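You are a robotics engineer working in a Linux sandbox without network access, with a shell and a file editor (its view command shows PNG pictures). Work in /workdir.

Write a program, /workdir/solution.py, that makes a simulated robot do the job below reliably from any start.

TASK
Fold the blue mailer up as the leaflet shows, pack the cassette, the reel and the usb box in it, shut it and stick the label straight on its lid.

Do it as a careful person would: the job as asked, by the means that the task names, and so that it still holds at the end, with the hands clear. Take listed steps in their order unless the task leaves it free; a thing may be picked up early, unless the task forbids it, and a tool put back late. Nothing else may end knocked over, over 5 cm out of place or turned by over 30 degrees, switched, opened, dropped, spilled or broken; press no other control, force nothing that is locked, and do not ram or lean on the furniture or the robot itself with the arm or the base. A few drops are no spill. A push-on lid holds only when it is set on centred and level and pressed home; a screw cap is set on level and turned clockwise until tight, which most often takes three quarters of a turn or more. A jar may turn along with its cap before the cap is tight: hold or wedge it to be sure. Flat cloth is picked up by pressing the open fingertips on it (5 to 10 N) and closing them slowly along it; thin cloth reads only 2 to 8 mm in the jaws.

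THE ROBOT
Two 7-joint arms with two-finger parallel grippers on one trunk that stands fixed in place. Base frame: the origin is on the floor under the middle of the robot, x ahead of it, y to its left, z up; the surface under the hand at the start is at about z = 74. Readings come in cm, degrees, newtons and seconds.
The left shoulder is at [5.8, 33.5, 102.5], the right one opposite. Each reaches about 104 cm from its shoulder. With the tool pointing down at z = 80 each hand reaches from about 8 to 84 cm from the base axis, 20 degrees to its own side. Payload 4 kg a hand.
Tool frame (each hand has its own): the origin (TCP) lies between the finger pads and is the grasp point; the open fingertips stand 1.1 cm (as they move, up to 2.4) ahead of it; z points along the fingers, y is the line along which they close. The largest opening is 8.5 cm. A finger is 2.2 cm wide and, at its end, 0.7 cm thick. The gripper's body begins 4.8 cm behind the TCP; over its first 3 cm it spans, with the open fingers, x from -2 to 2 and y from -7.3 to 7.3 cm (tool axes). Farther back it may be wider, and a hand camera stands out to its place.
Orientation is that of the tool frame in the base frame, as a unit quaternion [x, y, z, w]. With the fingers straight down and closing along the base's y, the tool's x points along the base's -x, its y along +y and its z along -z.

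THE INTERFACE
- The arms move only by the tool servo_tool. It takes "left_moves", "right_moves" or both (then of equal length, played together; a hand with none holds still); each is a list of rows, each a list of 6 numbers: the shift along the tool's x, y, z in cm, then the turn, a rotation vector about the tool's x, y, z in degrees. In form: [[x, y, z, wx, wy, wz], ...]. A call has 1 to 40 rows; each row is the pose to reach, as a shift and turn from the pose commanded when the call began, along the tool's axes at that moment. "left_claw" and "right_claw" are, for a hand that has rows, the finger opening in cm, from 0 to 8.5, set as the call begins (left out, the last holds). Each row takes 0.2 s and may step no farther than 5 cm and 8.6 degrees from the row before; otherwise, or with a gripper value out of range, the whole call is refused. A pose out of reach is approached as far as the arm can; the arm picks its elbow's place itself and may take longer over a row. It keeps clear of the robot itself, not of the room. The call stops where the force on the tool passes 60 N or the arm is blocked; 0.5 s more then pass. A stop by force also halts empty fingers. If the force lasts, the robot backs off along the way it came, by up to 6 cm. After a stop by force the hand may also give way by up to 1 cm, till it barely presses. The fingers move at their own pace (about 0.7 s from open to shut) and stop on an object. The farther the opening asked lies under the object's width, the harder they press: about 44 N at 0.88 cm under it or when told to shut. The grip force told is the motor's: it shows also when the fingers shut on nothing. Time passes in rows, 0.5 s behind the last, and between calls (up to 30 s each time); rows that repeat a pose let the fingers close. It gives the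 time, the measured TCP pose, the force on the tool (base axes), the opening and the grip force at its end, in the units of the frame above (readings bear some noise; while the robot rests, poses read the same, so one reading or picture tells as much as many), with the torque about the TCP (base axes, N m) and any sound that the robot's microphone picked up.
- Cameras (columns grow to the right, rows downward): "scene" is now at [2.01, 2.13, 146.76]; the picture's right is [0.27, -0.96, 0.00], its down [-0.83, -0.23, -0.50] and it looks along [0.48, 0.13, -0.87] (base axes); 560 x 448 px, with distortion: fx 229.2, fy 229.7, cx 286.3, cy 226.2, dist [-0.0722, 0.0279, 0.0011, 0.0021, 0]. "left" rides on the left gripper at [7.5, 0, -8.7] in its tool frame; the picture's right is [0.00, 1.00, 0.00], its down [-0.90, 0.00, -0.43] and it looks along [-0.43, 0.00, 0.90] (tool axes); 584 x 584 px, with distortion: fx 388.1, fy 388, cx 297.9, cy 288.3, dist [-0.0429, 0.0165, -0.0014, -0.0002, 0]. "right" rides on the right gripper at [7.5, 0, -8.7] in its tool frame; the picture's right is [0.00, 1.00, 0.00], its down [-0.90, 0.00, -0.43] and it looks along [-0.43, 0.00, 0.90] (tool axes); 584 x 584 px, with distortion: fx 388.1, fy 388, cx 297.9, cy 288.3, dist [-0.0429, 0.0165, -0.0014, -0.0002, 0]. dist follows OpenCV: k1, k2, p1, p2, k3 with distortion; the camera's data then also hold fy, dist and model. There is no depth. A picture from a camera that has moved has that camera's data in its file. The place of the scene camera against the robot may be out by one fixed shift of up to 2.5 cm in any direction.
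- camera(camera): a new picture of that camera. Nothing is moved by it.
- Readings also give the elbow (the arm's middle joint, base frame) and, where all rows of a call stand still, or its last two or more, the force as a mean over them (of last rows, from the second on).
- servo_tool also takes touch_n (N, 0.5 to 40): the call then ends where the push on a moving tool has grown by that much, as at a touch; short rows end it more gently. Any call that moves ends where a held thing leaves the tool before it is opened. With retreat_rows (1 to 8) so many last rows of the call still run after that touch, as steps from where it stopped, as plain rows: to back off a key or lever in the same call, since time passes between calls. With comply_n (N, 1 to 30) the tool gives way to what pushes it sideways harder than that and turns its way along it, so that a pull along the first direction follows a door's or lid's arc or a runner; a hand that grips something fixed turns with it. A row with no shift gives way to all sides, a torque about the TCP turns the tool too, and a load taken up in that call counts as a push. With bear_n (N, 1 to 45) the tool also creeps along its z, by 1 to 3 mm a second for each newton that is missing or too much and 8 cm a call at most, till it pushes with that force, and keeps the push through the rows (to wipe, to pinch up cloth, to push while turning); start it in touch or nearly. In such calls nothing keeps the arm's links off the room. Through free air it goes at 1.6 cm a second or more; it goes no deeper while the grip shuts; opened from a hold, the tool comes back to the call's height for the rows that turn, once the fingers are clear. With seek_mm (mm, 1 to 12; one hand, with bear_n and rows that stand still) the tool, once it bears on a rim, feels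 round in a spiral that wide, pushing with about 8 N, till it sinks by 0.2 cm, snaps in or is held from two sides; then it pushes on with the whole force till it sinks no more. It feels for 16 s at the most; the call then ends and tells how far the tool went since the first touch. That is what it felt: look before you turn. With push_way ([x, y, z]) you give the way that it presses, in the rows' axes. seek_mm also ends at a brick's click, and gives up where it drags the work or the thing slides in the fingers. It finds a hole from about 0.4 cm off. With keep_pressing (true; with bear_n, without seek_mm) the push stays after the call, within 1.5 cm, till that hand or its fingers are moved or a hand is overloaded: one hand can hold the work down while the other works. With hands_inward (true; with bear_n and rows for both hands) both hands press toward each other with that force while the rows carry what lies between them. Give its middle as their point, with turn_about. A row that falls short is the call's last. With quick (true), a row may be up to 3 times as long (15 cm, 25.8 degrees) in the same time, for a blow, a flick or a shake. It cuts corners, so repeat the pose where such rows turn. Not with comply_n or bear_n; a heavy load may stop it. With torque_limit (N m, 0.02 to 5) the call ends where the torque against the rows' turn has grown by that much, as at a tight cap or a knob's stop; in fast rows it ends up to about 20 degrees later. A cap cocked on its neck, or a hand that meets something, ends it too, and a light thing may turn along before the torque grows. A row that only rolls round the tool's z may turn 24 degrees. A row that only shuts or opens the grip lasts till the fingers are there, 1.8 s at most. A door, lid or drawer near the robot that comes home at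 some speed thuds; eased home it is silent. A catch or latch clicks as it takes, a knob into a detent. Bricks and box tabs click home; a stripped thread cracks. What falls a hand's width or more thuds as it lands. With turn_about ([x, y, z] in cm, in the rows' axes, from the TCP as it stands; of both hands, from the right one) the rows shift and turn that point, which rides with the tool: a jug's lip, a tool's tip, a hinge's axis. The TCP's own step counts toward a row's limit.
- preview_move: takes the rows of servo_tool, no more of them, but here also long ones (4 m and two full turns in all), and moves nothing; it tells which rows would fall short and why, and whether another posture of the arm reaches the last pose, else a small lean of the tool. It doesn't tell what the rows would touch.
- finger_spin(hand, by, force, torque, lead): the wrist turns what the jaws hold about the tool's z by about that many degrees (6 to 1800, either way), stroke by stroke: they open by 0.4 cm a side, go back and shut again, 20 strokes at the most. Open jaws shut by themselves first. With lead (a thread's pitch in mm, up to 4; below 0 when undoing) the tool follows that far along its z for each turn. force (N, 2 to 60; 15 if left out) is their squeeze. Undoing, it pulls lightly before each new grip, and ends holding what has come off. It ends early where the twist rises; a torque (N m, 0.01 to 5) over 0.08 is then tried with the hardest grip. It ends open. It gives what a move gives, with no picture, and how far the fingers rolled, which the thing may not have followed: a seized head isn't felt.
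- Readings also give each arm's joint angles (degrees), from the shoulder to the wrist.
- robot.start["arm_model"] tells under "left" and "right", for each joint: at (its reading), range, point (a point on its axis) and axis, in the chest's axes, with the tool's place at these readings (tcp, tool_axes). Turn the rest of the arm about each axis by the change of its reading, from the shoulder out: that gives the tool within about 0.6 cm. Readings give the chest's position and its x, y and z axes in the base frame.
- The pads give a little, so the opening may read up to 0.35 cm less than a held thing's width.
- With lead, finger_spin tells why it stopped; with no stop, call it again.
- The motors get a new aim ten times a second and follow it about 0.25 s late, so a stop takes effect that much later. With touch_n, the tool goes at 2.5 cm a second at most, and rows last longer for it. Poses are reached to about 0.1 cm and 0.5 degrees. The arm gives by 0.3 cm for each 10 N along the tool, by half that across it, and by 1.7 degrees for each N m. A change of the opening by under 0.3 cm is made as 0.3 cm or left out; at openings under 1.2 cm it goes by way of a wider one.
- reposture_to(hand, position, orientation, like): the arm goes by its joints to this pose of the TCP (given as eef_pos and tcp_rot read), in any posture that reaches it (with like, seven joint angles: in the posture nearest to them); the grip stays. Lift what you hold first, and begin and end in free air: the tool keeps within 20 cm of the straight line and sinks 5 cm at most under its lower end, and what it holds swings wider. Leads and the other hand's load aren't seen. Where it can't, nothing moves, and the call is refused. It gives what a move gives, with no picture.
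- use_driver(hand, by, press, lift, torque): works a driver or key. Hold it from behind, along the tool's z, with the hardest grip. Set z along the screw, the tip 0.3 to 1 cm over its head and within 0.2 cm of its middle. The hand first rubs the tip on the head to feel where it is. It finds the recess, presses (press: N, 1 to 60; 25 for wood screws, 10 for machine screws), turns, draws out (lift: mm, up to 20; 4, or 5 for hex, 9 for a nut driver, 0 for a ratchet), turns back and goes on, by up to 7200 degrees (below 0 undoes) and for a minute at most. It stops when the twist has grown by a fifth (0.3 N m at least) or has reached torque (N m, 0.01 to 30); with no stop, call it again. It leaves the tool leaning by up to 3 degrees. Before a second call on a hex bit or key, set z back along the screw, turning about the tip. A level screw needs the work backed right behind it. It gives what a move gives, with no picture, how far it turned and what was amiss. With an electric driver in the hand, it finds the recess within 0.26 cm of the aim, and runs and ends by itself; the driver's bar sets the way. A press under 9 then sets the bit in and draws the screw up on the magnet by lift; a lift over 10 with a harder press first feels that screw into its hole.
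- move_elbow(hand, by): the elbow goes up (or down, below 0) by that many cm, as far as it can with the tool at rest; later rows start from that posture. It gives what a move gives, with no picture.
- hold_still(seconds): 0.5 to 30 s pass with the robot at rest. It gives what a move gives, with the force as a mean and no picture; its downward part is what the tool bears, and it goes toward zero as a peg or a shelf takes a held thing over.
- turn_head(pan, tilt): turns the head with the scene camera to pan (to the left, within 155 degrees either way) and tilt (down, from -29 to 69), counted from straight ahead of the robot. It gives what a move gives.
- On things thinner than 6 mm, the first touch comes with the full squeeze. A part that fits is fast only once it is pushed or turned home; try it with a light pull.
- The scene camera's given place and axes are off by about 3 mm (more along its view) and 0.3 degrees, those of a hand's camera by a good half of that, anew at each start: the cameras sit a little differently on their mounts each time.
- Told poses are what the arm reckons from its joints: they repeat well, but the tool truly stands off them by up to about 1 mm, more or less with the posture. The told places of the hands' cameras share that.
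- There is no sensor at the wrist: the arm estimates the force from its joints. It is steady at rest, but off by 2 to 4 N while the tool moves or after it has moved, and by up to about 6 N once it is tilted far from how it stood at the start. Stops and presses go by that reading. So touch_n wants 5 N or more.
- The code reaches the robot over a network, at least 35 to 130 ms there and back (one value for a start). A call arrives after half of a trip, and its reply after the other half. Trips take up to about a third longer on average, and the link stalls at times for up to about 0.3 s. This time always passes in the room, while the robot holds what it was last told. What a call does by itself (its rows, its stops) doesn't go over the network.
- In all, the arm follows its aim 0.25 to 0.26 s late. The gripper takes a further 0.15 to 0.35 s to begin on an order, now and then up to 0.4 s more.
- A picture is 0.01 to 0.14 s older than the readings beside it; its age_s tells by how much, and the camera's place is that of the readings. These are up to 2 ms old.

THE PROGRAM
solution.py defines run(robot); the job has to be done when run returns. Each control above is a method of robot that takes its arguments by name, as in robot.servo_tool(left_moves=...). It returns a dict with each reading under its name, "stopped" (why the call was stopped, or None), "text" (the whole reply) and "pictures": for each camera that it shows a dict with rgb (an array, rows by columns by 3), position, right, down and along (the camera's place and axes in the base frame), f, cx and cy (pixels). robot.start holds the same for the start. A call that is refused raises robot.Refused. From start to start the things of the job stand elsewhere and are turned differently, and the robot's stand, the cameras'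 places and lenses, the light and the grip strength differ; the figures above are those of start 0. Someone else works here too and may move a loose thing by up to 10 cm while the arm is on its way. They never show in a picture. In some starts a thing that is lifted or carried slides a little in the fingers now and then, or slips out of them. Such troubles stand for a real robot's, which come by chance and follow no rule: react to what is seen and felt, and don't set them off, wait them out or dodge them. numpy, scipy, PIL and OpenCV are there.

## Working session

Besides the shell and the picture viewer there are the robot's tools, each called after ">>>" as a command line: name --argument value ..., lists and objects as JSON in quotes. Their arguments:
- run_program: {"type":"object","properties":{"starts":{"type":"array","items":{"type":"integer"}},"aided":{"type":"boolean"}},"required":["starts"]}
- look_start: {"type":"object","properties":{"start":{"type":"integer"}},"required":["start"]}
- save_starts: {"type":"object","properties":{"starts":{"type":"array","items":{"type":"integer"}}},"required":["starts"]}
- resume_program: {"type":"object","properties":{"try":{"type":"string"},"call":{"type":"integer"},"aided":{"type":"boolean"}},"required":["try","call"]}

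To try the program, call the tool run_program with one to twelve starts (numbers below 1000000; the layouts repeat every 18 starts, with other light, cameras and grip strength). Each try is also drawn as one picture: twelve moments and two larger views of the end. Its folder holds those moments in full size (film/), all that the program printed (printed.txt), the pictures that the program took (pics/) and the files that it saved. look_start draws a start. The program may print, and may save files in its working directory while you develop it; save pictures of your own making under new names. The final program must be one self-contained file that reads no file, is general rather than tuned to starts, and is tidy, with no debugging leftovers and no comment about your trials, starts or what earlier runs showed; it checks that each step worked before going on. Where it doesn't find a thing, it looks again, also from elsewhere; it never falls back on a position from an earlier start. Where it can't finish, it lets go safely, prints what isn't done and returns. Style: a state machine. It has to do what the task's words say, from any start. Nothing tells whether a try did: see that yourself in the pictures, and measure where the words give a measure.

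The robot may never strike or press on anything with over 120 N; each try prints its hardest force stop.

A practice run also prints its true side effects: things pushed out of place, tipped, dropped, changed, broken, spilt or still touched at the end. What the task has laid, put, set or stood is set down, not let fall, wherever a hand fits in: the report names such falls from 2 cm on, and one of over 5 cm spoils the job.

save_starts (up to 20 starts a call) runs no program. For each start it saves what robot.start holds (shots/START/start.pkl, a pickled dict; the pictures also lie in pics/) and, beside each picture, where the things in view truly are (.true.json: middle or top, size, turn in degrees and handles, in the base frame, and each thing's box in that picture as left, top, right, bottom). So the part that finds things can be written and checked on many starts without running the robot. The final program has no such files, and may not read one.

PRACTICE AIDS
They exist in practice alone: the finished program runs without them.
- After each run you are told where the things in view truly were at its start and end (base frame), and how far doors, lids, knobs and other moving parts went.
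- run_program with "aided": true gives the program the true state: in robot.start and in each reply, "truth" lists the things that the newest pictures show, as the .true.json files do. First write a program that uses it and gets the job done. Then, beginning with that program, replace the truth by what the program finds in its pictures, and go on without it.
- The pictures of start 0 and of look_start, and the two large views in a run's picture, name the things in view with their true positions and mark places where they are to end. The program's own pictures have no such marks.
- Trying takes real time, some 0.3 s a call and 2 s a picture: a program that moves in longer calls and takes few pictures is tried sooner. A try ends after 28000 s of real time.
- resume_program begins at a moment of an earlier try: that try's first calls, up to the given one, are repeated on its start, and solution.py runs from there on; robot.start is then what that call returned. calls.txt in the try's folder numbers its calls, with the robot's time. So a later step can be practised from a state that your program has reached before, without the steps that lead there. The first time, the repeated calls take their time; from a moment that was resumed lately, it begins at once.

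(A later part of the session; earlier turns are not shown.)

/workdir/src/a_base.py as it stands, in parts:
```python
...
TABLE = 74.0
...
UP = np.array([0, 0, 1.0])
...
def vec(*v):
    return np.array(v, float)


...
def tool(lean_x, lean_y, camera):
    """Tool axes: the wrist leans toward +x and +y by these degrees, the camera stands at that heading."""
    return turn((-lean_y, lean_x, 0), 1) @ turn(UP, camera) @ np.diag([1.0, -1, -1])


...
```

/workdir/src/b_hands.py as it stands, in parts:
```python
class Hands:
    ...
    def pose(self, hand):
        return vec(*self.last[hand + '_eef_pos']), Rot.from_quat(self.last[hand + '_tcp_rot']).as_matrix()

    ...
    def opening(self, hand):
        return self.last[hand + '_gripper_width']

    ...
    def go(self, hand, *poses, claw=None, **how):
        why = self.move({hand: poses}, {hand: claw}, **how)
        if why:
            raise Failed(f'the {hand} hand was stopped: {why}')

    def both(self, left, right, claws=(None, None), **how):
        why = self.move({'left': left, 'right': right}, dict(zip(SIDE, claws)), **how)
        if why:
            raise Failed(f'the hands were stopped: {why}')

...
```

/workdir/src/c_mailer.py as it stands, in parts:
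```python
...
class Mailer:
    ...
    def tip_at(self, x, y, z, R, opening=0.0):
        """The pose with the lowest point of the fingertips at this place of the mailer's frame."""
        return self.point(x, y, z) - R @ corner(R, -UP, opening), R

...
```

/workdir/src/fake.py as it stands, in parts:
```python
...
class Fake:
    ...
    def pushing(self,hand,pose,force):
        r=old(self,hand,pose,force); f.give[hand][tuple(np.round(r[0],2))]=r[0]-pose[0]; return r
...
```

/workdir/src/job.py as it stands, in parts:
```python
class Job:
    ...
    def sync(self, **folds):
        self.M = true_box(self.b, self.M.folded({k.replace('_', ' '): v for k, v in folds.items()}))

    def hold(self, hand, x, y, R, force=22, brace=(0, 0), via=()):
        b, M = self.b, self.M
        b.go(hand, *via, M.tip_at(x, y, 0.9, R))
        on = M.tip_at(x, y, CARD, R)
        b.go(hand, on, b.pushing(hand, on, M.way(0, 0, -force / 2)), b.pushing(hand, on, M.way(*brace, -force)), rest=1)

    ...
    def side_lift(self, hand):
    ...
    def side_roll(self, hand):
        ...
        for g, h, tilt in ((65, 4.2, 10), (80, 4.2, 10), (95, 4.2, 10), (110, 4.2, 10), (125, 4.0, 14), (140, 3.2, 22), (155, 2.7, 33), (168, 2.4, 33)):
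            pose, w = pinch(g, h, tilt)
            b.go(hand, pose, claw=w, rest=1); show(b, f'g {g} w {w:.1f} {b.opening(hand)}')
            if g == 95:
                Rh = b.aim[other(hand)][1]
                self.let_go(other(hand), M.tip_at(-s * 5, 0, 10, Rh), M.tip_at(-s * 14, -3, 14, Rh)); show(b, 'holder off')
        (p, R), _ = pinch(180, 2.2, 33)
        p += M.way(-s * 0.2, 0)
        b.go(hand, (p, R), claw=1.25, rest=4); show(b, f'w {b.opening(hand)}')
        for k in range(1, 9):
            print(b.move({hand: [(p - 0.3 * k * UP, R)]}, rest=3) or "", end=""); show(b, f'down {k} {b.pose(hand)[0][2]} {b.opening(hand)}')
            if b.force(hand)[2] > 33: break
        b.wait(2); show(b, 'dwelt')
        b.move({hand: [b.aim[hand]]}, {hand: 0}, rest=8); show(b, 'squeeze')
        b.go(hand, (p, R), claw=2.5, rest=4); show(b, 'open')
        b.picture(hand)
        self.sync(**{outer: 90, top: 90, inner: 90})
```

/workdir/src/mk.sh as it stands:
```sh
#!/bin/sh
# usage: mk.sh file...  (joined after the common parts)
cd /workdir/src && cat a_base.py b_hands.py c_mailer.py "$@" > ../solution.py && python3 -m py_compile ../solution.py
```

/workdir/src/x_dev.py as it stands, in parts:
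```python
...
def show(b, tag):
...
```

```bash
cd /workdir/src; cat fake.py; for f in e13 e19 e20 e21; do echo "--- $f"; cat $f.py; done; tail -30 ../runs/036_start6/printed.txt | cut -c1-250; tail -5 ../runs/036_start6/calls.txt | cut -c1-200
```

```text
"""Offline stand-in: checks rows, reach and clearances of a program (dev only)."""
import pickle, sys, math, numpy as np, cv2, runpy
from scipy.spatial.transform import Rotation as Rot
from scipy.spatial import cKDTree
def unit(v): v=np.asarray(v,float); return v/np.linalg.norm(v)
exec(open('/workdir/dev/kin.py').read())
def boxpts(x0,x1,y0,y1,z0,z1,d=0.8):
    g=[np.linspace(a,b,max(2,int((b-a)/d)+2)) for a,b in((x0,x1),(y0,y1),(z0,z1))]
    P=np.stack(np.meshgrid(*g,indexing='ij'),-1); m=np.ones(P.shape[:3],bool); m[1:-1,1:-1,1:-1]=False
    return P[m]
_c={}
def cloud(w):
    w=round(w,1)
    if w in _c: return _c[w]
    tip=math.sqrt(5.715**2-(w/2-0.53)**2)-3.3; out={}
    yk,zk=np.interp(w,[0,4,8.5],[6.2,6.7,7.4]),np.interp(w,[0,4,8.5],[-6.1,-7,-8.8])
    for s,n in((1,'+'),(-1,'-')):
        out['pad'+n]=boxpts(-1.1,1.1,w/2,w/2+.75,tip-3.7,tip,0.5)*[1,s,1]
        line=[(w/2+1,tip-3.6),(w/2+2.7,tip-4.1),(w/2+3.1,tip-4.6),(yk,zk+.4),(yk-.5,zk-.6),(3.9,-8.8)]
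        L=np.vstack([np.linspace(a,b,7) for a,b in zip(line,line[1:])])
        inner=np.linspace((w/2+.5,tip-3.6),(1.3,-7),7)
        out['link'+n]=np.vstack([[(x,s*y,z) for y,z in L for x in(-1.4,0,1.4)],[(x,s*y,z) for y,z in inner for x in(-2,0,2)]])
    out['palm']=np.vstack([boxpts(-1.8,1.8,-2,2,-6,-4.7),boxpts(-1.8,1.8,-3.8,3.8,-9.5,-7.5)])
    out['body']=np.array([(3.9*math.cos(a),3.9*math.sin(a),z) for a in np.linspace(0,6.28,25) for z in np.arange(-9.7,-30,-1.0)])
    out['cam']=boxpts(6.7,10.2,-1.6,1.6,-11.5,-8); out['vis']=boxpts(3,8.5,-4.5,4.5,-17,-13.5); out['box']=boxpts(-5.2,-3.9,-2,2,-12,-8)
    u=np.random.RandomState(0).randn(300,3); out['wrist']=6*u/np.linalg.norm(u,axis=1)[:,None]+[0,0,-31]
    names=np.concatenate([[k]*len(v) for k,v in out.items()]); _c[w]=np.vstack(list(out.values())),names
    return _c[w]
def poly_dist(P,poly):
    a=poly; b=np.roll(poly,-1,0); e=b-a; d=P[:,None,:2]-a; t=np.clip((d*e).sum(-1)/(e*e).sum(-1),0,1)
    dist=np.linalg.norm(d-t[...,None]*e,axis=-1).min(1); cr=e[:,0]*d[...,1]-e[:,1]*d[...,0]
    inside=(cr>=0).all(1)|(cr<=0).all(1); dz=np.abs(P[:,2]-.15)-.15
    return np.where(inside,dz,np.hypot(dist,np.maximum(dz,0)))
def clearance(G,M,p,R,w):
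    C,names=cloud(w); W=C@R.T+p; out={}
    for n,(par,at,ax,poly) in G['PANELS'].items():
        F,t=M.frame(n); d=poly_dist((W-t)@F,poly)
        for m in (np.char.startswith(names,'pad'),~np.char.startswith(names,'pad')):
            i=np.flatnonzero(m)[d[m].argmin()]; out[n,names[i]]=d[i]
    m=~np.char.startswith(names,'pad'); i=np.flatnonzero(m)[W[m,2].argmin()]; out['table',names[i]]=W[i,2]-74
    return out
class Fake:
    class Refused(Exception): pass
    def __init__(s,G,start,M):
        s.G=G; s.start=pickle.load(open(f'/workdir/shots/{start}/start.pkl','rb')); s.M=M; s.t=0
        s.arm={h:Arm(s.start['arm_model'][h],np.array(s.start['chest position'])) for h in('left','right')}
        s.q={h:s.arm[h].q0.copy() for h in s.arm}; s.w={h:8.5 for h in s.arm}
        s.pose={h:(np.array(s.start[h+'_eef_pos']),Rot.from_quat(s.start[h+'_tcp_rot']).as_matrix()) for h in s.arm}
        s.log={}; s.states={}; s.where={}; s.give={'left':{},'right':{}}
    def reply(s):
        r={'stopped':None,'text':'','time_s':s.t,'pictures':{}}
        for h,(p,R) in s.pose.items():
            r.update({h+'_eef_pos':p,h+'_tcp_rot':Rot.from_matrix(R).as_quat(),h+'_wrist_force':[0,0,0],h+'_gripper_width':s.w[h],h+'_joint angles':np.degrees(s.q[h]).round().tolist(),h+'_grip_force':0})
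        return r
    def note(s,k,v):
        if v<s.log.get(k,1e9):
            s.log[k]=v; h=k[0] if k[0] in s.pose else 'left'; p,R=s.pose[h]; F,t=s.M.frame(); s.where[k]=np.round((p+2.39*R[:,2]-t)@F,1).tolist()
    def servo_tool(s,**a):
        base=dict(s.pose); n=len(a.get('left_moves') or a['right_moves']); s.t+=0.2*n+0.6
        for h in s.arm:
            if a.get(h+'_claw') is not None: s.w[h]=a[h+'_claw']
        for i in range(n):
            for h in s.arm:
                if h+'_moves' not in a: continue
                r=np.array(a[h+'_moves'][i]); p0,R0=base[h]; p=p0+R0@r[:3]; R=R0@Rot.from_rotvec(r[3:],degrees=True).as_matrix()
                dp=np.linalg.norm(p-s.pose[h][0]); da=np.degrees(Rot.from_matrix(R.T@s.pose[h][1]).magnitude())
                if dp>5 or da>8.6: print('   ROW TOO LONG',h,dp,da)
                s.pose[h]=p,R
                q,e=s.arm[h].ik(p,R,s.q[h],iters=25,bias=0.15); q,e=s.arm[h].ik(p,R,q); s.q[h]=q
                if e>0.01: s.note((h,'UNREACHED',''),-e)
                lim=s.arm[h].lim; m=np.degrees(np.minimum(q-lim[:,0],lim[:,1]-q)); j=m.argmin(); s.note((h,'joint',str(j+1)),m[j]/10)
                wr=p-31*R[:,2]; d=np.linalg.norm(wr-s.arm[h].pt[1]); s.note((h,'far',''),(73-d)/3); s.note((h,'near',''),(d-28)/3); s.note((h,'pole',''),(np.hypot(*wr[:2])-14)/3)
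                k=tuple(np.round(p,2))
                if k in s.states: s.M=s.states[k]; s.keyed=True
                else: s.keyed=False
            W={}
            for h in s.arm:
                p,R=s.pose[h]; p=p-s.give.get(h,{}).get(tuple(np.round(p,2)),0); W[h]=cloud(s.w[h])[0]@R.T+p
                for k,d in clearance(s.G,s.M,p,R,s.w[h]).items(): s.note((h,*k),d)
            d,j=cKDTree(W['left']).query(W['right']); i=d.argmin(); s.note(('hands',cloud(s.w['left'])[1][j[i]],cloud(s.w['right'])[1][i]),d[i]-1)
        return s.reply()
    def hold_still(s,seconds): s.t+=seconds; return s.reply()
    def camera(s,camera): return {'pictures':{camera:None}}
    def report(s,tag):
        seen=s.__dict__.setdefault('seen',{})
        items=[(k,v) for k,v in sorted(s.log.items()) if v<(-0.25 if k[2].startswith('pad') else 1.0 if k[0]=='hands' else 0.45) and abs(seen.get(k,99)-v)>0.06]
        if items: print(f'{s.t:.0f} {tag}:',', '.join(f"{k[0][0]}:{k[1]}/{k[2]} {v:.1f}{str(s.where[k]).replace(' ','') if v<0.2 else ''}" for k,v in items))
        if s.log: s.seen=s.log
        s.log={}
def main(start,x,y,yaw,folds=None,entry='run'):
    G=runpy.run_path('/workdir/solution.py'); G=G['run'].__globals__; Mailer=G['Mailer']
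    f=Fake(G,start,Mailer(x,y,yaw,folds))
    for name in('tip_at','face_push','edge_push'):
        def wrapf(fn):
            def g(self,*a,**k):
                r=fn(self,*a,**k); f.states[tuple(np.round(r[0],2))]=self; return r
            return g
        setattr(Mailer,name,wrapf(getattr(Mailer,name)))
    old=G['Hands'].pushing
    def pushing(self,hand,pose,force):
        r=old(self,hand,pose,force); f.give[hand][tuple(np.round(r[0],2))]=r[0]-pose[0]; return r
    G['Hands'].pushing=pushing
    G['FAKE']=f; G['show']=lambda b,tag: f.report(tag)
    G['true_box']=lambda b,old=None: Mailer(x,y,yaw,old.folds if old else folds)
    G[entry](f); f.report('end')
if __name__=='__main__':
    main(6,*map(float,sys.argv[1:4]),eval(sys.argv[4]) if len(sys.argv)>4 else None)
--- e13

def run(robot):
    t0 = time.time()
    j = Job(robot); b = j.b
    j.open_up()
    j.back_wall()
    j.front_wall()
    j.ears('right')
    j.swap('right')
    j.ears('left')
    j.side_lift('left')
    j.side_roll('left')
    print('real', time.time() - t0)
--- e19

def run(robot):
    j = Job(robot); b = j.b
    j.sync(front=91, back=91, lid=-9, left_back_ear=90, left_front_ear=90, right_back_ear=87, right_front_ear=93, left_outer=90, left_top=50, left_inner=124)
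    M = j.M; hand = 'left'; s = -1
    show(b, 'start')
    p, R0 = b.pose(hand)
    c = p + 1.0 * R0[:, 2]
    R = turn(M.way(1, 0), 22) @ R0
    print(untool(R, hand), untool(R0, hand))
    p = c - 1.0 * R[:, 2]
    b.go(hand, (p, R), rest=2); show(b, 'tilted')
    for k in range(3, 14):
        print(b.move({hand: [(p - 0.25 * k * UP, R)]}, rest=3) or "", end=""); show(b, f'down {k} {b.pose(hand)[0][2]} {b.opening(hand)}')
        if b.force(hand)[2] > 35: break
    b.wait(4); show(b, 'dwelt')
    b.move({hand: [b.aim[hand]]}, {hand: 0}, rest=8); show(b, 'squeeze')
    print(b.last['text'][:600])
    b.go(hand, (p, R), claw=2.5, rest=4); show(b, 'open')
--- e20

def run(robot):
    j = Job(robot); b = j.b; resync(b)
    j.sync(front=91, back=91, lid=-9, left_back_ear=90, left_front_ear=90, right_back_ear=87, right_front_ear=93)
    if 'truth' not in b.last: b.both([j.M.tip_at(-22,0,20,j.M.tool(-55,0)), j.M.tip_at(-22,0,7,j.M.tool(-55,0))], [j.M.tip_at(3,0.7,20,j.M.tool(13,-1,-135)), j.M.tip_at(3,0.7,0.3,j.M.tool(13,-1,-135))], (0,0)); show(b, 'init')
    j.side_roll('left')
--- e21

def run(robot):
    j = Job(robot); b = j.b; hand = 'left'
    show(b, 'start')
    print(b.last['text'][-400:])
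    p, R = b.pose(hand)
    b.go(hand, (p, R), claw=1.6, rest=3); show(b, 'w')
    for k in range(2, 12):
        print(b.move({hand: [(p - 0.3 * k * UP, R)]}, rest=3) or "", end=""); show(b, f'down {k} {b.pose(hand)[0][2]} {b.opening(hand)}')
        if b.force(hand)[2] > 42: break
    b.wait(2); show(b, 'dwelt')
    print(b.last['text'][-400:])
    b.go(hand, (p, R), claw=2.5, rest=4); show(b, 'open')
    b.go(hand, (p + 8 * UP, R)); show(b, 'up')
    b.wait(10); show(b, 'dwelt')
    b.picture(hand)
left joints allow a turn about the tool's z of: [220.0, -210.0]
chest position: [-0.01, -0.03, 102.48]
chest axes: [[1.0, 0.0, 0.0], [0.0, 1.0, 0.0], [0.0, 0.0, 1.0]]
head pan, tilt: [5.9, 54.8]
234 w: back=91 front=91 LBE=90 LFE=90 LI=104 LO=90 LT=75 lid=-10 RFE=92 RW=1 | 46.0,0.4,-83.2 t0 | lF[-2,-1,0]L[0,0,1] rF[1,0,1]L[0,0,0] 
235 down 2 77.85 1.6: back=91 front=91 LBE=90 LFE=90 LI=104 LO=90 LT=75 lid=-10 RFE=92 RW=1 | 46.0,0.4,-83.2 t0 | lF[0,-1,3]L[-1,1,2] rF[2,0,0]L[0,0,0] 
237 down 3 77.56 1.6: back=91 front=91 LBE=90 LFE=90 LI=104 LO=90 LT=75 lid=-10 RFE=92 RW=1 | 46.0,0.4,-83.3 t0 | lF[0,-1,2]L[-1,1,2] rF[1,0,0]L[0,0,0] 
238 down 4 77.48 1.6: back=91 front=91 LBE=90 LFE=90 LI=101 LO=90 LT=78 lid=-10 RFE=92 RW=1 | 46.0,0.4,-83.3 t0 | lF[0,0,7]L[-2,1,6] rF[1,0,0]L[0,0,0] 
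239 down 5 77.4 1.6: back=91 front=91 LBE=90 LFE=90 LI=98 LO=90 LT=81 lid=-10 RFE=92 RW=1 | 46.0,0.4,-83.3 t0 | lF[-1,0,12]L[-3,1,11] rF[2,0,1]L[0,0,0] ['heard: click, click']
241 down 6 77.38 1.6: back=91 front=91 LBE=90 LFE=90 LI=98 LO=90 LT=81 lid=-10 RFE=92 RW=1 | 46.0,0.4,-83.3 t0 | lF[-2,1,16]L[-4,2,17] rF[2,0,0]L[0,0,0] 
242 down 7 77.32 1.6: back=91 front=91 LBE=90 LFE=90 LI=94 LO=90 LT=86 lid=-10 RFE=92 RW=1 | 46.0,0.4,-83.3 t0 | lF[-3,1,22]L[-5,2,22] rF[2,0,0]L[-1,0,1] 
243 down 8 77.28 1.6: back=91 front=91 LBE=90 LFE=90 LI=91 LO=90 LT=90 lid=-10 RFE=92 RW=1 | 46.0,0.4,-83.3 t0 | lF[-4,2,27]L[-6,3,28] rF[2,0,0]L[-1,0,1] 
245 down 9 77.22 1.6: back=91 front=91 LBE=90 LFE=90 LI=88 LO=90 LT=93 lid=-10 RFE=92 RW=1 | 46.0,0.4,-83.3 t0 | lF[-6,3,34]L[-8,3,33] rF[2,0,0]L[-1,0,1] 
246 down 10 77.21 1.6: back=91 front=91 LBE=90 LFE=90 LI=86 LO=90 LT=94 lid=-10 RFE=92 RW=1 | 46.0,0.4,-83.1 t0 | lF[-8,4,38]L[-9,4,39] rF[1,0,0]L[-1,0,1] 
248 down 11 77.18 1.6: back=91 front=91 LBE=90 LFE=90 LI=86 LO=90 LT=94 lid=-10 RFE=92 RW=1 | 46.0,0.4,-83.1 t0 | lF[-9,3,45]L[-11,5,45] rF[1,0,0]L[-1,0,1] 
250 dwelt: back=91 front=91 LBE=90 LFE=90 LI=86 LO=90 LT=94 lid=-10 RFE=92 RW=1 | 46.0,0.4,-83.1 t0 | lF[-8,3,45]L[-10,5,45] rF[1,0,0]L[-1,0,1] 
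-0.041]
right_wrist_force: [1.4, 0.0, 0.5]
right_mean force: [1.42, 0.01, 0.42]
right_torque: [-0.09, 0.25, 0.03]
right_gripper_width: 0.0
right_grip_force: 34.4
right_joint angles: [-19.9, 37.5, -59.7, 104.9, 27.4, 50.6, 93.5]
right_elbow: [29.42, -42.4, 136.19]
chest position: [-0.04, 0.01, 102.48]
chest axes: [[1.0, 0.0, 0.0008], [0.0, 1.0, 0.0], [-0.0008, 0.0, 1.0]]
head pan, tilt: [5.9, 54.8]
252 open: back=91 front=91 LBE=90 LFE=90 LI=86 LO=90 LT=93 lid=-10 RFE=92 RW=1 | 46.0,0.5,-83.0 t0 | lF[1,0,1]L[-2,2,3] rF[2,0,1]L[0,0,0] 
253 up: back=91 LBE=90 LFE=90 LI=86 LO=90 LT=93 lid=-10 RFE=92 RW=1 tuck=1 | 46.0,0.5,-83.0 t0 | lF[0,-2,1]L[-1,2,3] rF[2,1,2]L[0,0,0] 
263 dwelt: back=91 LBE=90 LFE=90 LI=86 LO=90 LT=93 lid=-10 RFE=92 RW=1 tuck=1 | 46.0,0.5,-83.0 t0 | lF[0,-2,1]L[-1,2,3] rF[2,0,2]L[0,0,0] 
108 250.0 s hold_still
109 251.6 s servo_tool
110 252.6 s servo_tool
111 263.1 s hold_still
112 263.2 s camera
```

View /workdir/pics/leaf.png

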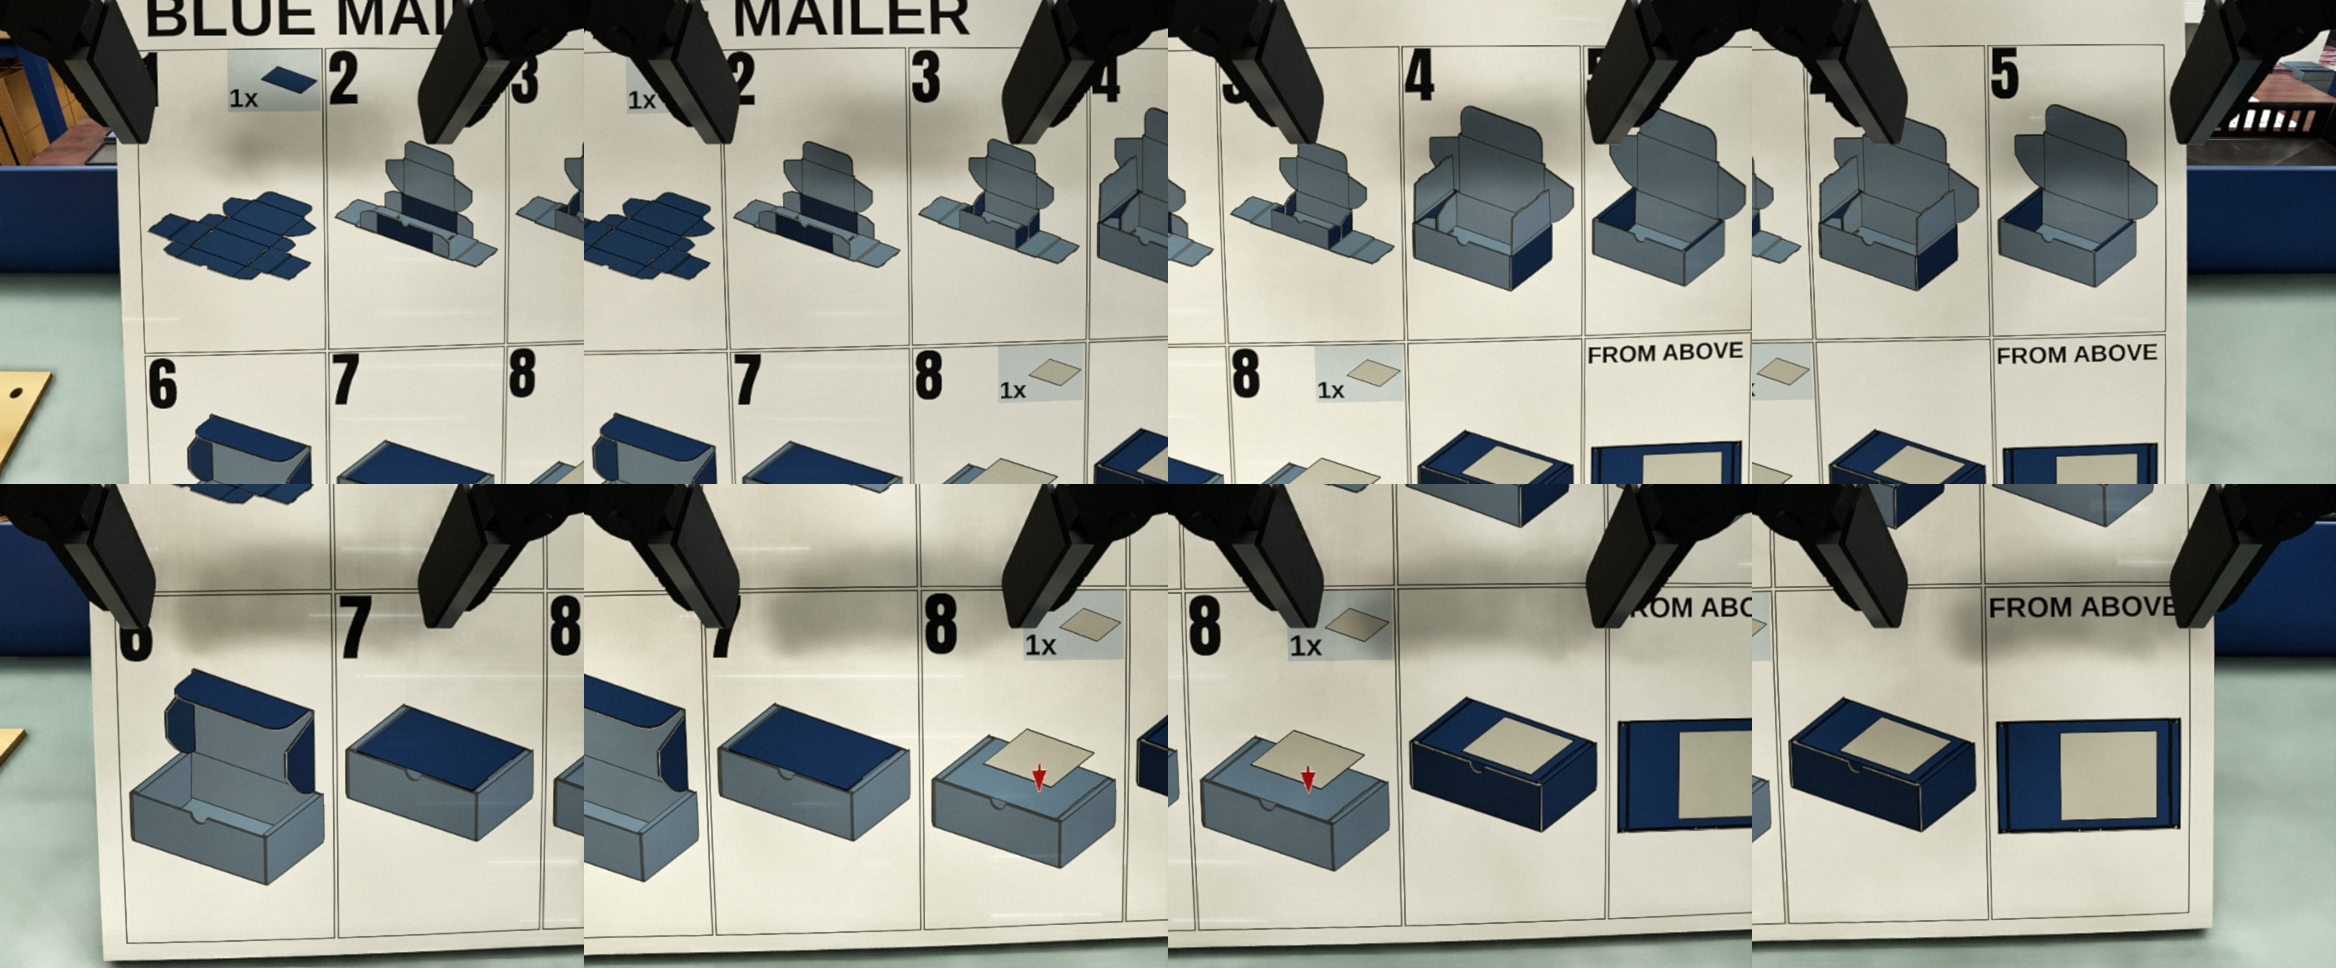

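View /workdir/pics/top.png

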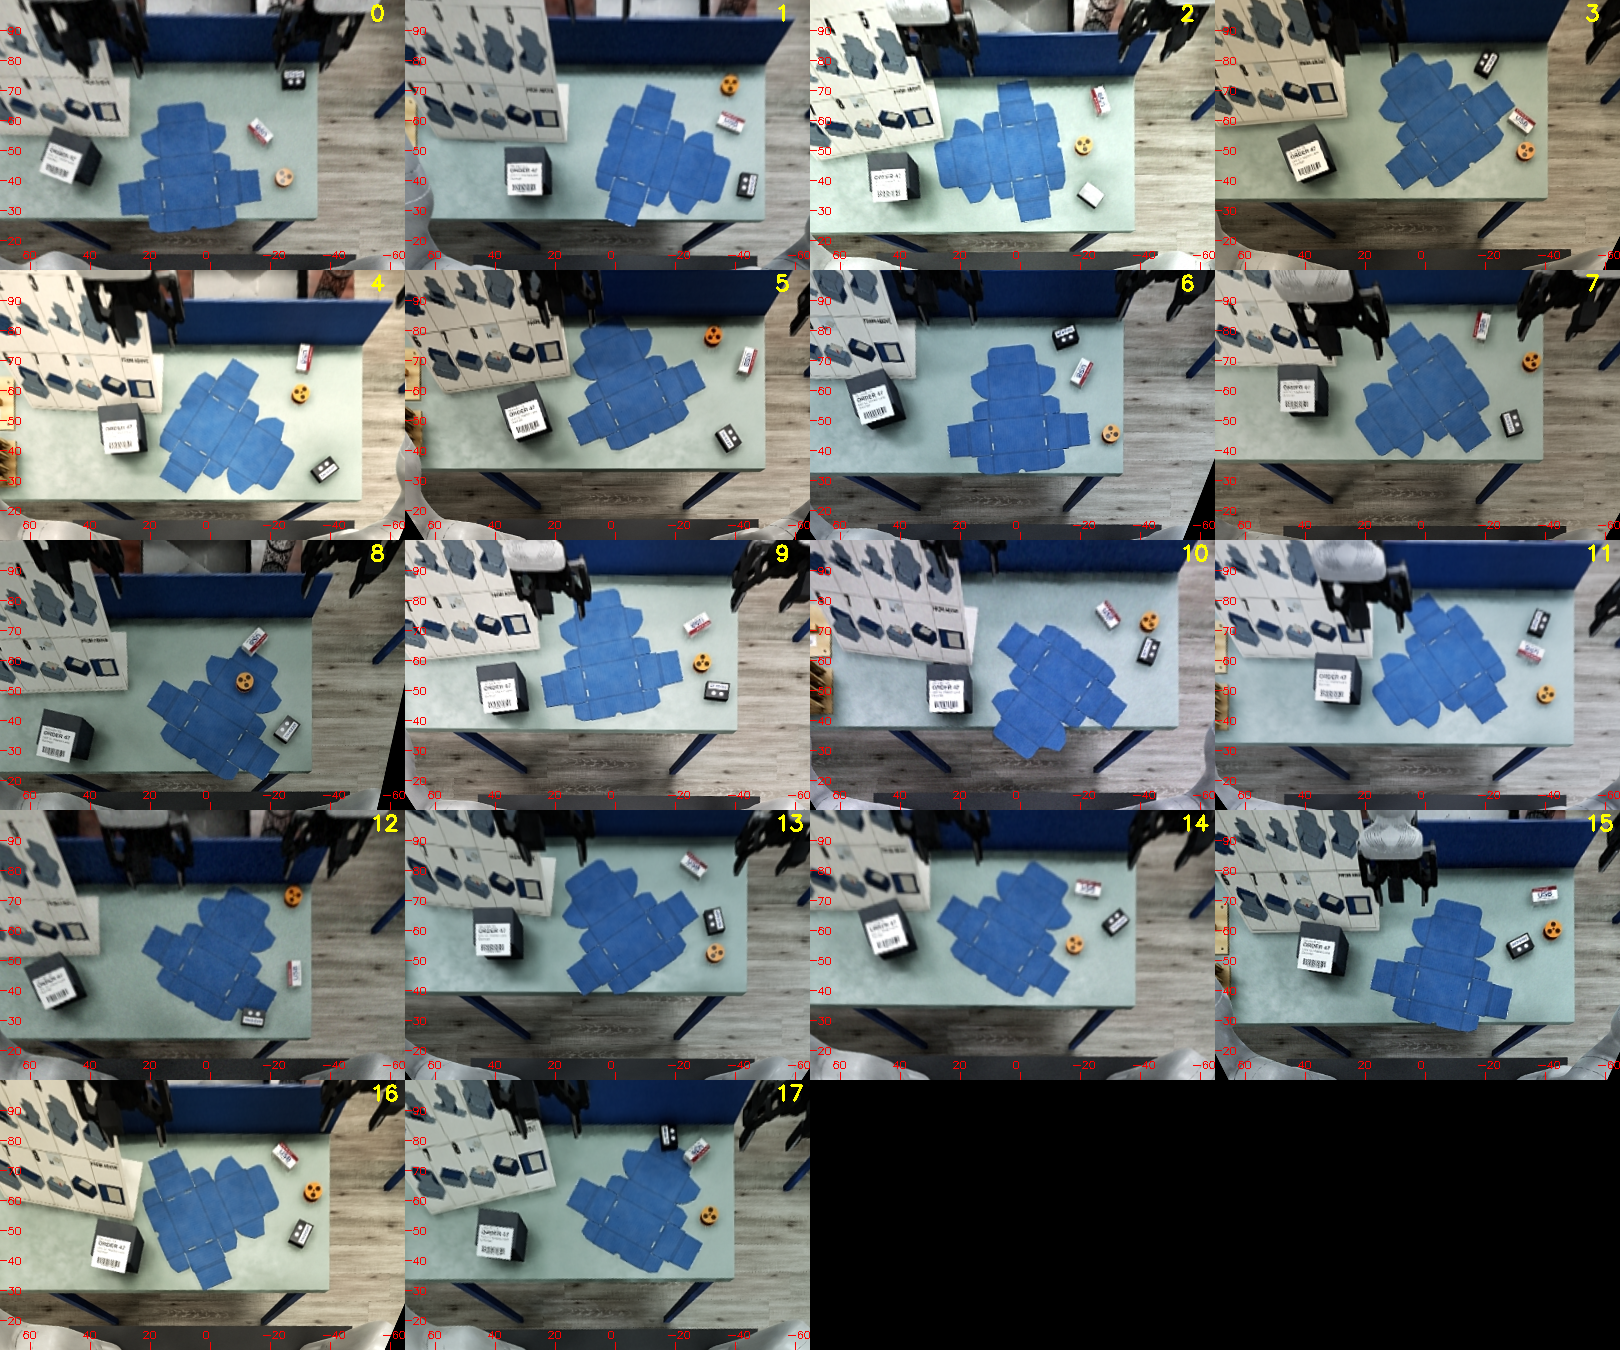

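```bash
cd /workdir/runs; for r in 034 035; do echo == $r; grep -v '^left\|^right\|^chest\|^head\|^time' ${r}_start6/printed.txt | cut -c1-200 | tail -34; done; ls 036_start6 036_start6/pics
```

```text
== 034
198 push 60: back=92 front=92 LBE=89 LFE=92 LI=20 LO=67 LT=8 RBE=87 RFE=93 | 46.0,0.6,-82.5 t0 | lF[2,3,-1]L[0,-2,-2] rF[2,-4,15]L[3,-4,16] 
199 push 87: back=92 front=92 LBE=90 LFE=92 LI=35 LO=90 LT=18 RBE=87 RFE=93 | 46.0,0.6,-82.6 t0 | lF[0,4,-1]L[-1,0,0] rF[2,-3,15]L[3,-4,15] 
200 g 65 w 6.9 6.91: back=92 front=92 LBE=90 LFE=92 LI=39 LO=90 LT=27 lid=-8 RBE=87 RFE=93 | 46.0,0.6,-82.5 t0 | lF[0,5,1]L[-1,1,0] rF[2,-4,16]L[3,-4,16] 
201 g 80 w 6.4 6.27: back=92 front=92 LBE=90 LFE=92 LI=46 LO=90 LT=37 lid=-8 RBE=87 RFE=93 | 46.0,0.6,-82.6 t0 | lF[-2,5,1]L[-2,2,0] rF[2,-3,15]L[3,-4,16] 
203 g 95 w 5.9 5.73: back=92 front=92 LBE=90 LFE=92 LI=51 LO=90 LT=46 lid=-8 RBE=87 RFE=93 | 46.0,0.6,-82.3 t0 | lF[-2,5,1]L[-3,1,0] rF[2,-3,15]L[3,-4,16] 
Traceback (most recent call last):
  File "solution.py", line 511, in run
    j.side_roll('left')
    ~~~~~~~~~~~^^^^^^^^
  File "solution.py", line 494, in side_roll
    self.let_go(other(hand), M.tip_at(-s * 5, 0, 10, Rh), M.tip_at(-s * 14, -3, 14, Rh)); show(b, 'holder off')
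    ~~~~~~~~~~~^^^^^^^^^^^^^^^^^^^^^^^^^^^^^^^^^^^^^^^^^^^^^^^^^^^^^^^^^^^^^^^^^^^^^^^^^
  File "solution.py", line 331, in let_go
    self.b.go(hand, (p, R), (p + 1.5 * UP, R), *via)
    ~~~~~~~~~^^^^^^^^^^^^^^^^^^^^^^^^^^^^^^^^^^^^^^^
  File "solution.py", line 155, in go
    raise Failed(f'the {hand} hand was stopped: {why}')
<run_path>.Failed: the right hand was stopped: stopped in row 4 (left hand): the held thing left the tool; the commanded pose is now the measured one
== 035
198 push 60: back=92 front=92 LBE=89 LFE=92 LI=20 LO=67 LT=8 RBE=87 RFE=93 | 46.0,0.6,-82.5 t0 | lF[2,3,-1]L[0,-2,-2] rF[2,-4,15]L[3,-4,16] 
199 push 87: back=92 front=92 LBE=90 LFE=92 LI=35 LO=90 LT=18 RBE=87 RFE=93 | 46.0,0.6,-82.6 t0 | lF[0,4,-1]L[-1,0,0] rF[2,-3,15]L[3,-4,15] 
200 g 65 w 6.9 6.91: back=92 front=92 LBE=90 LFE=92 LI=39 LO=90 LT=27 lid=-8 RBE=87 RFE=93 | 46.0,0.6,-82.5 t0 | lF[0,5,1]L[-1,1,0] rF[2,-4,16]L[3,-4,16] 
201 g 80 w 6.4 6.27: back=92 front=92 LBE=90 LFE=92 LI=46 LO=90 LT=37 lid=-8 RBE=87 RFE=93 | 46.0,0.6,-82.6 t0 | lF[-2,5,1]L[-2,2,0] rF[2,-3,15]L[3,-4,16] 
203 g 95 w 5.9 5.73: back=92 front=92 LBE=90 LFE=92 LI=51 LO=90 LT=46 lid=-8 RBE=87 RFE=93 | 46.0,0.6,-82.3 t0 | lF[-2,5,1]L[-3,1,0] rF[2,-3,15]L[3,-4,16] 
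206 holder off: back=92 front=92 LBE=90 LFE=92 LI=49 LO=90 LT=45 lid=-9 RFE=93 RW=1 | 46.0,0.3,-82.6 t0 | lF[0,2,2]L[-2,-1,2] rF[2,1,2]L[0,-1,0] 
207 g 110 w 5.2 5.31: back=92 front=92 LBE=90 LFE=92 LI=53 LO=90 LT=55 lid=-9 RFE=93 RW=1 | 46.0,0.5,-82.6 t0 | lF[1,2,4]L[-1,-2,1] rF[1,0,1]L[0,0,-1] 
208 g 125 w 4.6 4.51: back=91 front=91 LBE=90 LFE=92 LI=59 LO=90 LT=66 lid=-9 RFE=93 RW=1 | 46.1,0.4,-82.8 t0 | lF[-1,-2,2]L[-3,0,3] rF[1,0,1]L[0,0,-1] 
209 g 140 w 3.7 3.76: back=91 front=91 LBE=89 LFE=92 LI=68 LO=87 LT=73 lid=-9 RFE=93 RW=1 | 46.1,0.4,-82.5 t0 | lF[-1,-2,4]L[-3,0,3] rF[1,0,1]L[0,0,-1] 
211 g 155 w 2.7 2.8: back=91 front=91 LBE=89 LFE=89 LI=81 LO=88 LT=77 lid=-9 RFE=93 RW=1 | 46.0,0.4,-82.4 t0 | lF[-1,-1,0]L[-4,0,3] rF[1,0,1]L[0,0,-1] 
212 g 168 w 1.7 1.04: back=91 front=91 LBE=90 LFE=90 LI=109 LO=90 LT=69 lid=-9 RFE=93 RW=1 | 46.0,0.2,-82.7 t0 | lF[-2,-2,0]L[-4,0,2] rF[1,0,1]L[0,0,-1] 
214 w 1.36: back=91 front=91 LBE=90 LFE=90 LI=106 LO=90 LT=69 lid=-9 RFE=92 RW=1 | 45.9,0.6,-83.0 t0 | lF[-1,-1,1]L[-3,1,2] rF[1,0,1]L[0,0,-1] 
215 down 1 78.11 1.31: back=91 front=91 LBE=90 LFE=90 LI=106 LO=90 LT=70 lid=-9 RFE=92 RW=1 | 45.9,0.6,-83.0 t0 | lF[-1,0,3]L[-4,1,2] rF[1,1,1]L[0,0,-1] 
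217 down 2 77.9 1.36: back=91 front=91 LBE=90 LFE=90 LI=106 LO=90 LT=70 lid=-9 RFE=92 RW=1 | 45.9,0.6,-83.0 t0 | lF[-1,0,4]L[-4,0,4] rF[1,0,0]L[0,0,-1] 
219 down 3 77.57 1.31: back=91 front=91 LBE=90 LFE=90 LI=107 LO=90 LT=69 lid=-10 RFE=92 RW=1 | 45.9,0.5,-82.8 t0 | lF[-2,-1,5]L[-4,-1,3] rF[1,0,0]L[0,0,-1] 
220 down 4 77.55 1.31: back=91 front=91 LBE=90 LFE=90 LI=107 LO=90 LT=69 lid=-10 RFE=92 RW=1 | 45.9,0.5,-82.8 t0 | lF[-2,-1,9]L[-6,0,9] rF[1,0,1]L[0,0,-1] 
221 down 5 77.52 1.31: back=91 front=91 LBE=90 LFE=90 LI=107 LO=90 LT=69 lid=-10 RFE=92 RW=1 | 45.9,0.5,-82.8 t0 | lF[-3,0,14]L[-7,1,15] rF[1,0,1]L[-1,0,0] 
223 down 6 77.48 1.31: back=91 front=91 LBE=90 LFE=90 LI=107 LO=90 LT=69 lid=-10 RFE=92 RW=1 | 45.9,0.5,-82.8 t0 | lF[-5,1,22]L[-8,2,21] rF[1,0,1]L[-1,0,0] 
224 down 7 77.47 1.31: back=91 front=91 LBE=90 LFE=90 LI=107 LO=90 LT=69 lid=-10 RFE=92 RW=1 | 45.9,0.5,-82.8 t0 | lF[-5,2,26]L[-10,3,27] rF[1,0,1]L[-1,0,0] 
225 down 8 77.45 1.31: back=91 front=91 LBE=90 LFE=90 LI=107 LO=90 LT=69 lid=-10 RFE=92 RW=1 | 45.9,0.5,-82.8 t0 | lF[-6,3,33]L[-11,4,33] rF[1,0,1]L[-1,0,0] 
228 dwelt: back=91 front=91 LBE=90 LFE=90 LI=107 LO=90 LT=69 lid=-10 RFE=92 RW=1 | 45.9,0.5,-82.8 t0 | lF[-6,3,32]L[-11,4,33] rF[1,0,1]L[-1,0,0] 
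231 squeeze: back=91 front=91 LBE=90 LFE=90 LI=105 LO=90 LT=75 lid=-10 RFE=92 RW=1 | 46.0,0.2,-83.2 t0 | lF[-1,2,32]L[-8,2,31] rF[1,0,1]L[-1,0,0] 
232 open: back=91 front=91 LBE=90 LFE=90 LI=104 LO=90 LT=75 lid=-10 RFE=92 RW=1 | 46.0,0.4,-83.2 t0 | lF[-2,0,-1]L[-3,-1,0] rF[1,0,0]L[0,0,-1] 
036_start6:
calls.txt
film
film.png
pics
printed.txt
solution.py

036_start6/pics:
149_left.json
149_left.png
```

```bash
cd /workdir/src; python3 - <<'E'
s=open('job.py').read()
i=s.index("        b.go(hand, (p, R), claw=1.25, rest=4)")
s=s[:i]+'''        b.go(hand, (p, R), claw=1.3, rest=3); show(b, f'w {b.opening(hand)}')
        at = lambda z, force: b.pushing(hand, (vec(p[0], p[1], TABLE + z), R), -force * UP)
        for k in range(3):
            b.go(hand, at(3.5, 8), at(3.45, 18), rest=2); show(b, f'down {b.pose(hand)[0][2]} {b.opening(hand)}')
            heard = 'click' in b.last['text']
            b.go(hand, b.aim[hand], claw=0, rest=4); show(b, f'squeeze {b.pose(hand)[0][2]} {b.opening(hand)}')
            heard |= 'click' in b.last['text']
            b.go(hand, at(3.45, 5), claw=1.6, rest=3); show(b, f'relax {b.pose(hand)[0][2]} {b.opening(hand)}')
            heard |= 'click' in b.last['text']
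            b.go(hand, at(3.4, 15), at(3.28, 28), rest=4); show(b, f'home {b.pose(hand)[0][2]} {b.opening(hand)}')
            heard |= 'click' in b.last['text']
            if heard: break
        b.go(hand, (p, R), claw=2.5, rest=3); show(b, 'open')
        b.go(hand, (p - 8 * R[:, 2] + 2 * UP, R)); show(b, 'up')
        self.sync(**{outer: 90, top: 90, inner: 90})
'''
open('job.py','w').write(s)
E
cat > e22.py <<'E'

def run(robot):
    j = Job(robot); b = j.b
    j.sync(front=91, back=91, lid=-9, left_back_ear=90, left_front_ear=90, right_back_ear=87, right_front_ear=93, left_outer=90, left_top=90, left_inner=90)
    M = j.M
    if 'truth' not in b.last: b.both([M.tip_at(-9,2,20,M.tool(0,-10)), M.tip_at(-9,2,11,M.tool(0,-33))], [M.tip_at(14,-3,14,M.tool(13,-1,-135))], (2.5,0)); show(b, 'init')
    s = -1
    Rh = M.tool(s * 13, -1, -90 - 45 * s)
    b.both([M.tip_at(-8, -2, 12, M.tool(-10, -15))], [M.tip_at(20, -6, 12, M.tool(15, 0))], (0, 0))
    j.hold('left', s * 3.0, 0.7, Rh, 22, via=[M.tip_at(s * 4, -1, 10, Rh), M.tip_at(s * 3, 0.3, 4, Rh)]); show(b, 'swapped')
    j.sync()
    j.side_lift('right')
    j.side_roll('right')
E
./mk.sh x_dev.py job.py e22.py; cd /tmp; python3 /workdir/src/fake.py 46 0.5 -83 | cut -c1-260
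```

```text
8 swapped: l:left inner/link+ 0.2[-1.8,0.4,0.6], l:left top/link+ 0.3, l:lid/link- 0.1[-1.8,0.4,0.6]
40 holder off: l:left top/link+ 0.2
45 g 155 w 2.7 2.7205695044972193: r:right outer/link- 0.3, r:right top/link- 0.4
46 g 168 w 1.7 1.7222245932139775: r:right inner/palm 0.4, r:right top/palm 0.4
47 w 1.3: r:right inner/palm 0.2[8.9,2.2,2.4], r:right top/palm 0.1[8.9,2.2,2.4]
49 down 76.51862928735932 1.3: r:right front ear/palm 0.2[9.0,1.9,0.5], r:right inner/palm -0.1[9.0,2.1,1.1], r:right outer/palm 0.1[9.0,2.1,1.1], r:right top/palm -0.1[9.0,2.1,1.1]
50 squeeze 76.51862928735932 0.0: r:right back ear/link- 0.1[9.0,1.9,0.5], r:right inner/link+ -0.1[9.0,1.9,0.5], r:right outer/link- -0.1[9.0,1.9,0.5]
52 relax 77.19604198368404 1.6: r:right inner/palm -0.1[8.9,2.1,1.2], r:right outer/palm 0.1[8.9,2.1,1.2]
53 home 75.8346448755449 1.6: r:right front ear/palm 0.0[9.1,1.8,-0.2], r:right top/palm -0.1[9.0,2.0,0.6]
55 down 76.52443883547646 1.6: r:right front ear/palm 0.2[9.0,1.9,0.5], r:right top/palm -0.1[9.0,2.1,1.1]
56 squeeze 76.52443883547646 0.0: r:right back ear/link- 0.1[9.0,1.9,0.5], r:right inner/link+ -0.1[9.0,1.9,0.5], r:right outer/link- -0.1[9.0,1.9,0.5]
58 relax 77.19604198368404 1.6: r:right inner/palm -0.1[8.9,2.1,1.2], r:right outer/palm 0.1[8.9,2.1,1.2]
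60 home 75.82391427232369 1.6: r:right front ear/palm 0.0[9.1,1.8,-0.2], r:right top/palm -0.1[9.0,2.0,0.6]
61 down 76.52443883547646 1.6: r:right front ear/palm 0.2[9.0,1.9,0.5], r:right top/palm -0.1[9.0,2.1,1.1]
63 squeeze 76.52443883547646 0.0: r:right back ear/link- 0.1[9.0,1.9,0.5], r:right inner/link+ -0.1[9.0,1.9,0.5], r:right outer/link- -0.1[9.0,1.9,0.5]
64 relax 77.19604198368404 1.6: r:right inner/palm -0.1[8.9,2.1,1.2], r:right outer/palm 0.1[8.9,2.1,1.2]
66 home 75.82391427232369 1.6: r:right front ear/palm 0.0[9.1,1.8,-0.2], r:right top/palm -0.1[9.0,2.0,0.6]
67 open: r:right inner/palm 0.2[8.9,2.2,2.4], r:right top/palm 0.1[8.9,2.2,2.4]
```

```bash
cd /workdir/src; sed -i 's/j.hold(.left., s \* 3.0, 0.7, Rh/j.hold("left", s * 2.8, 0.3, Rh/; s/M.tip_at(s \* 4, -1, 10, Rh), M.tip_at(s \* 3, 0.3, 4, Rh)/M.tip_at(s * 3, -1, 10, Rh), M.tip_at(s * 2.8, 0, 4, Rh)/' e22.py; ./mk.sh x_dev.py job.py e22.py; cd /tmp; python3 /workdir/src/fake.py 46 0.5 -83 | cut -c1-260 | head -5
```

```text
8 swapped: l:left inner/link+ 0.4, l:left top/link+ 0.4
40 holder off: l:left top/link+ 0.3
45 g 155 w 2.7 2.7205695044972193: r:right outer/link- 0.3, r:right top/link- 0.4
46 g 168 w 1.7 1.7222245932139775: r:right inner/palm 0.4, r:right top/palm 0.4
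47 w 1.3: r:right inner/palm 0.2[8.9,2.2,2.4], r:right top/palm 0.1[8.9,2.2,2.4]
```

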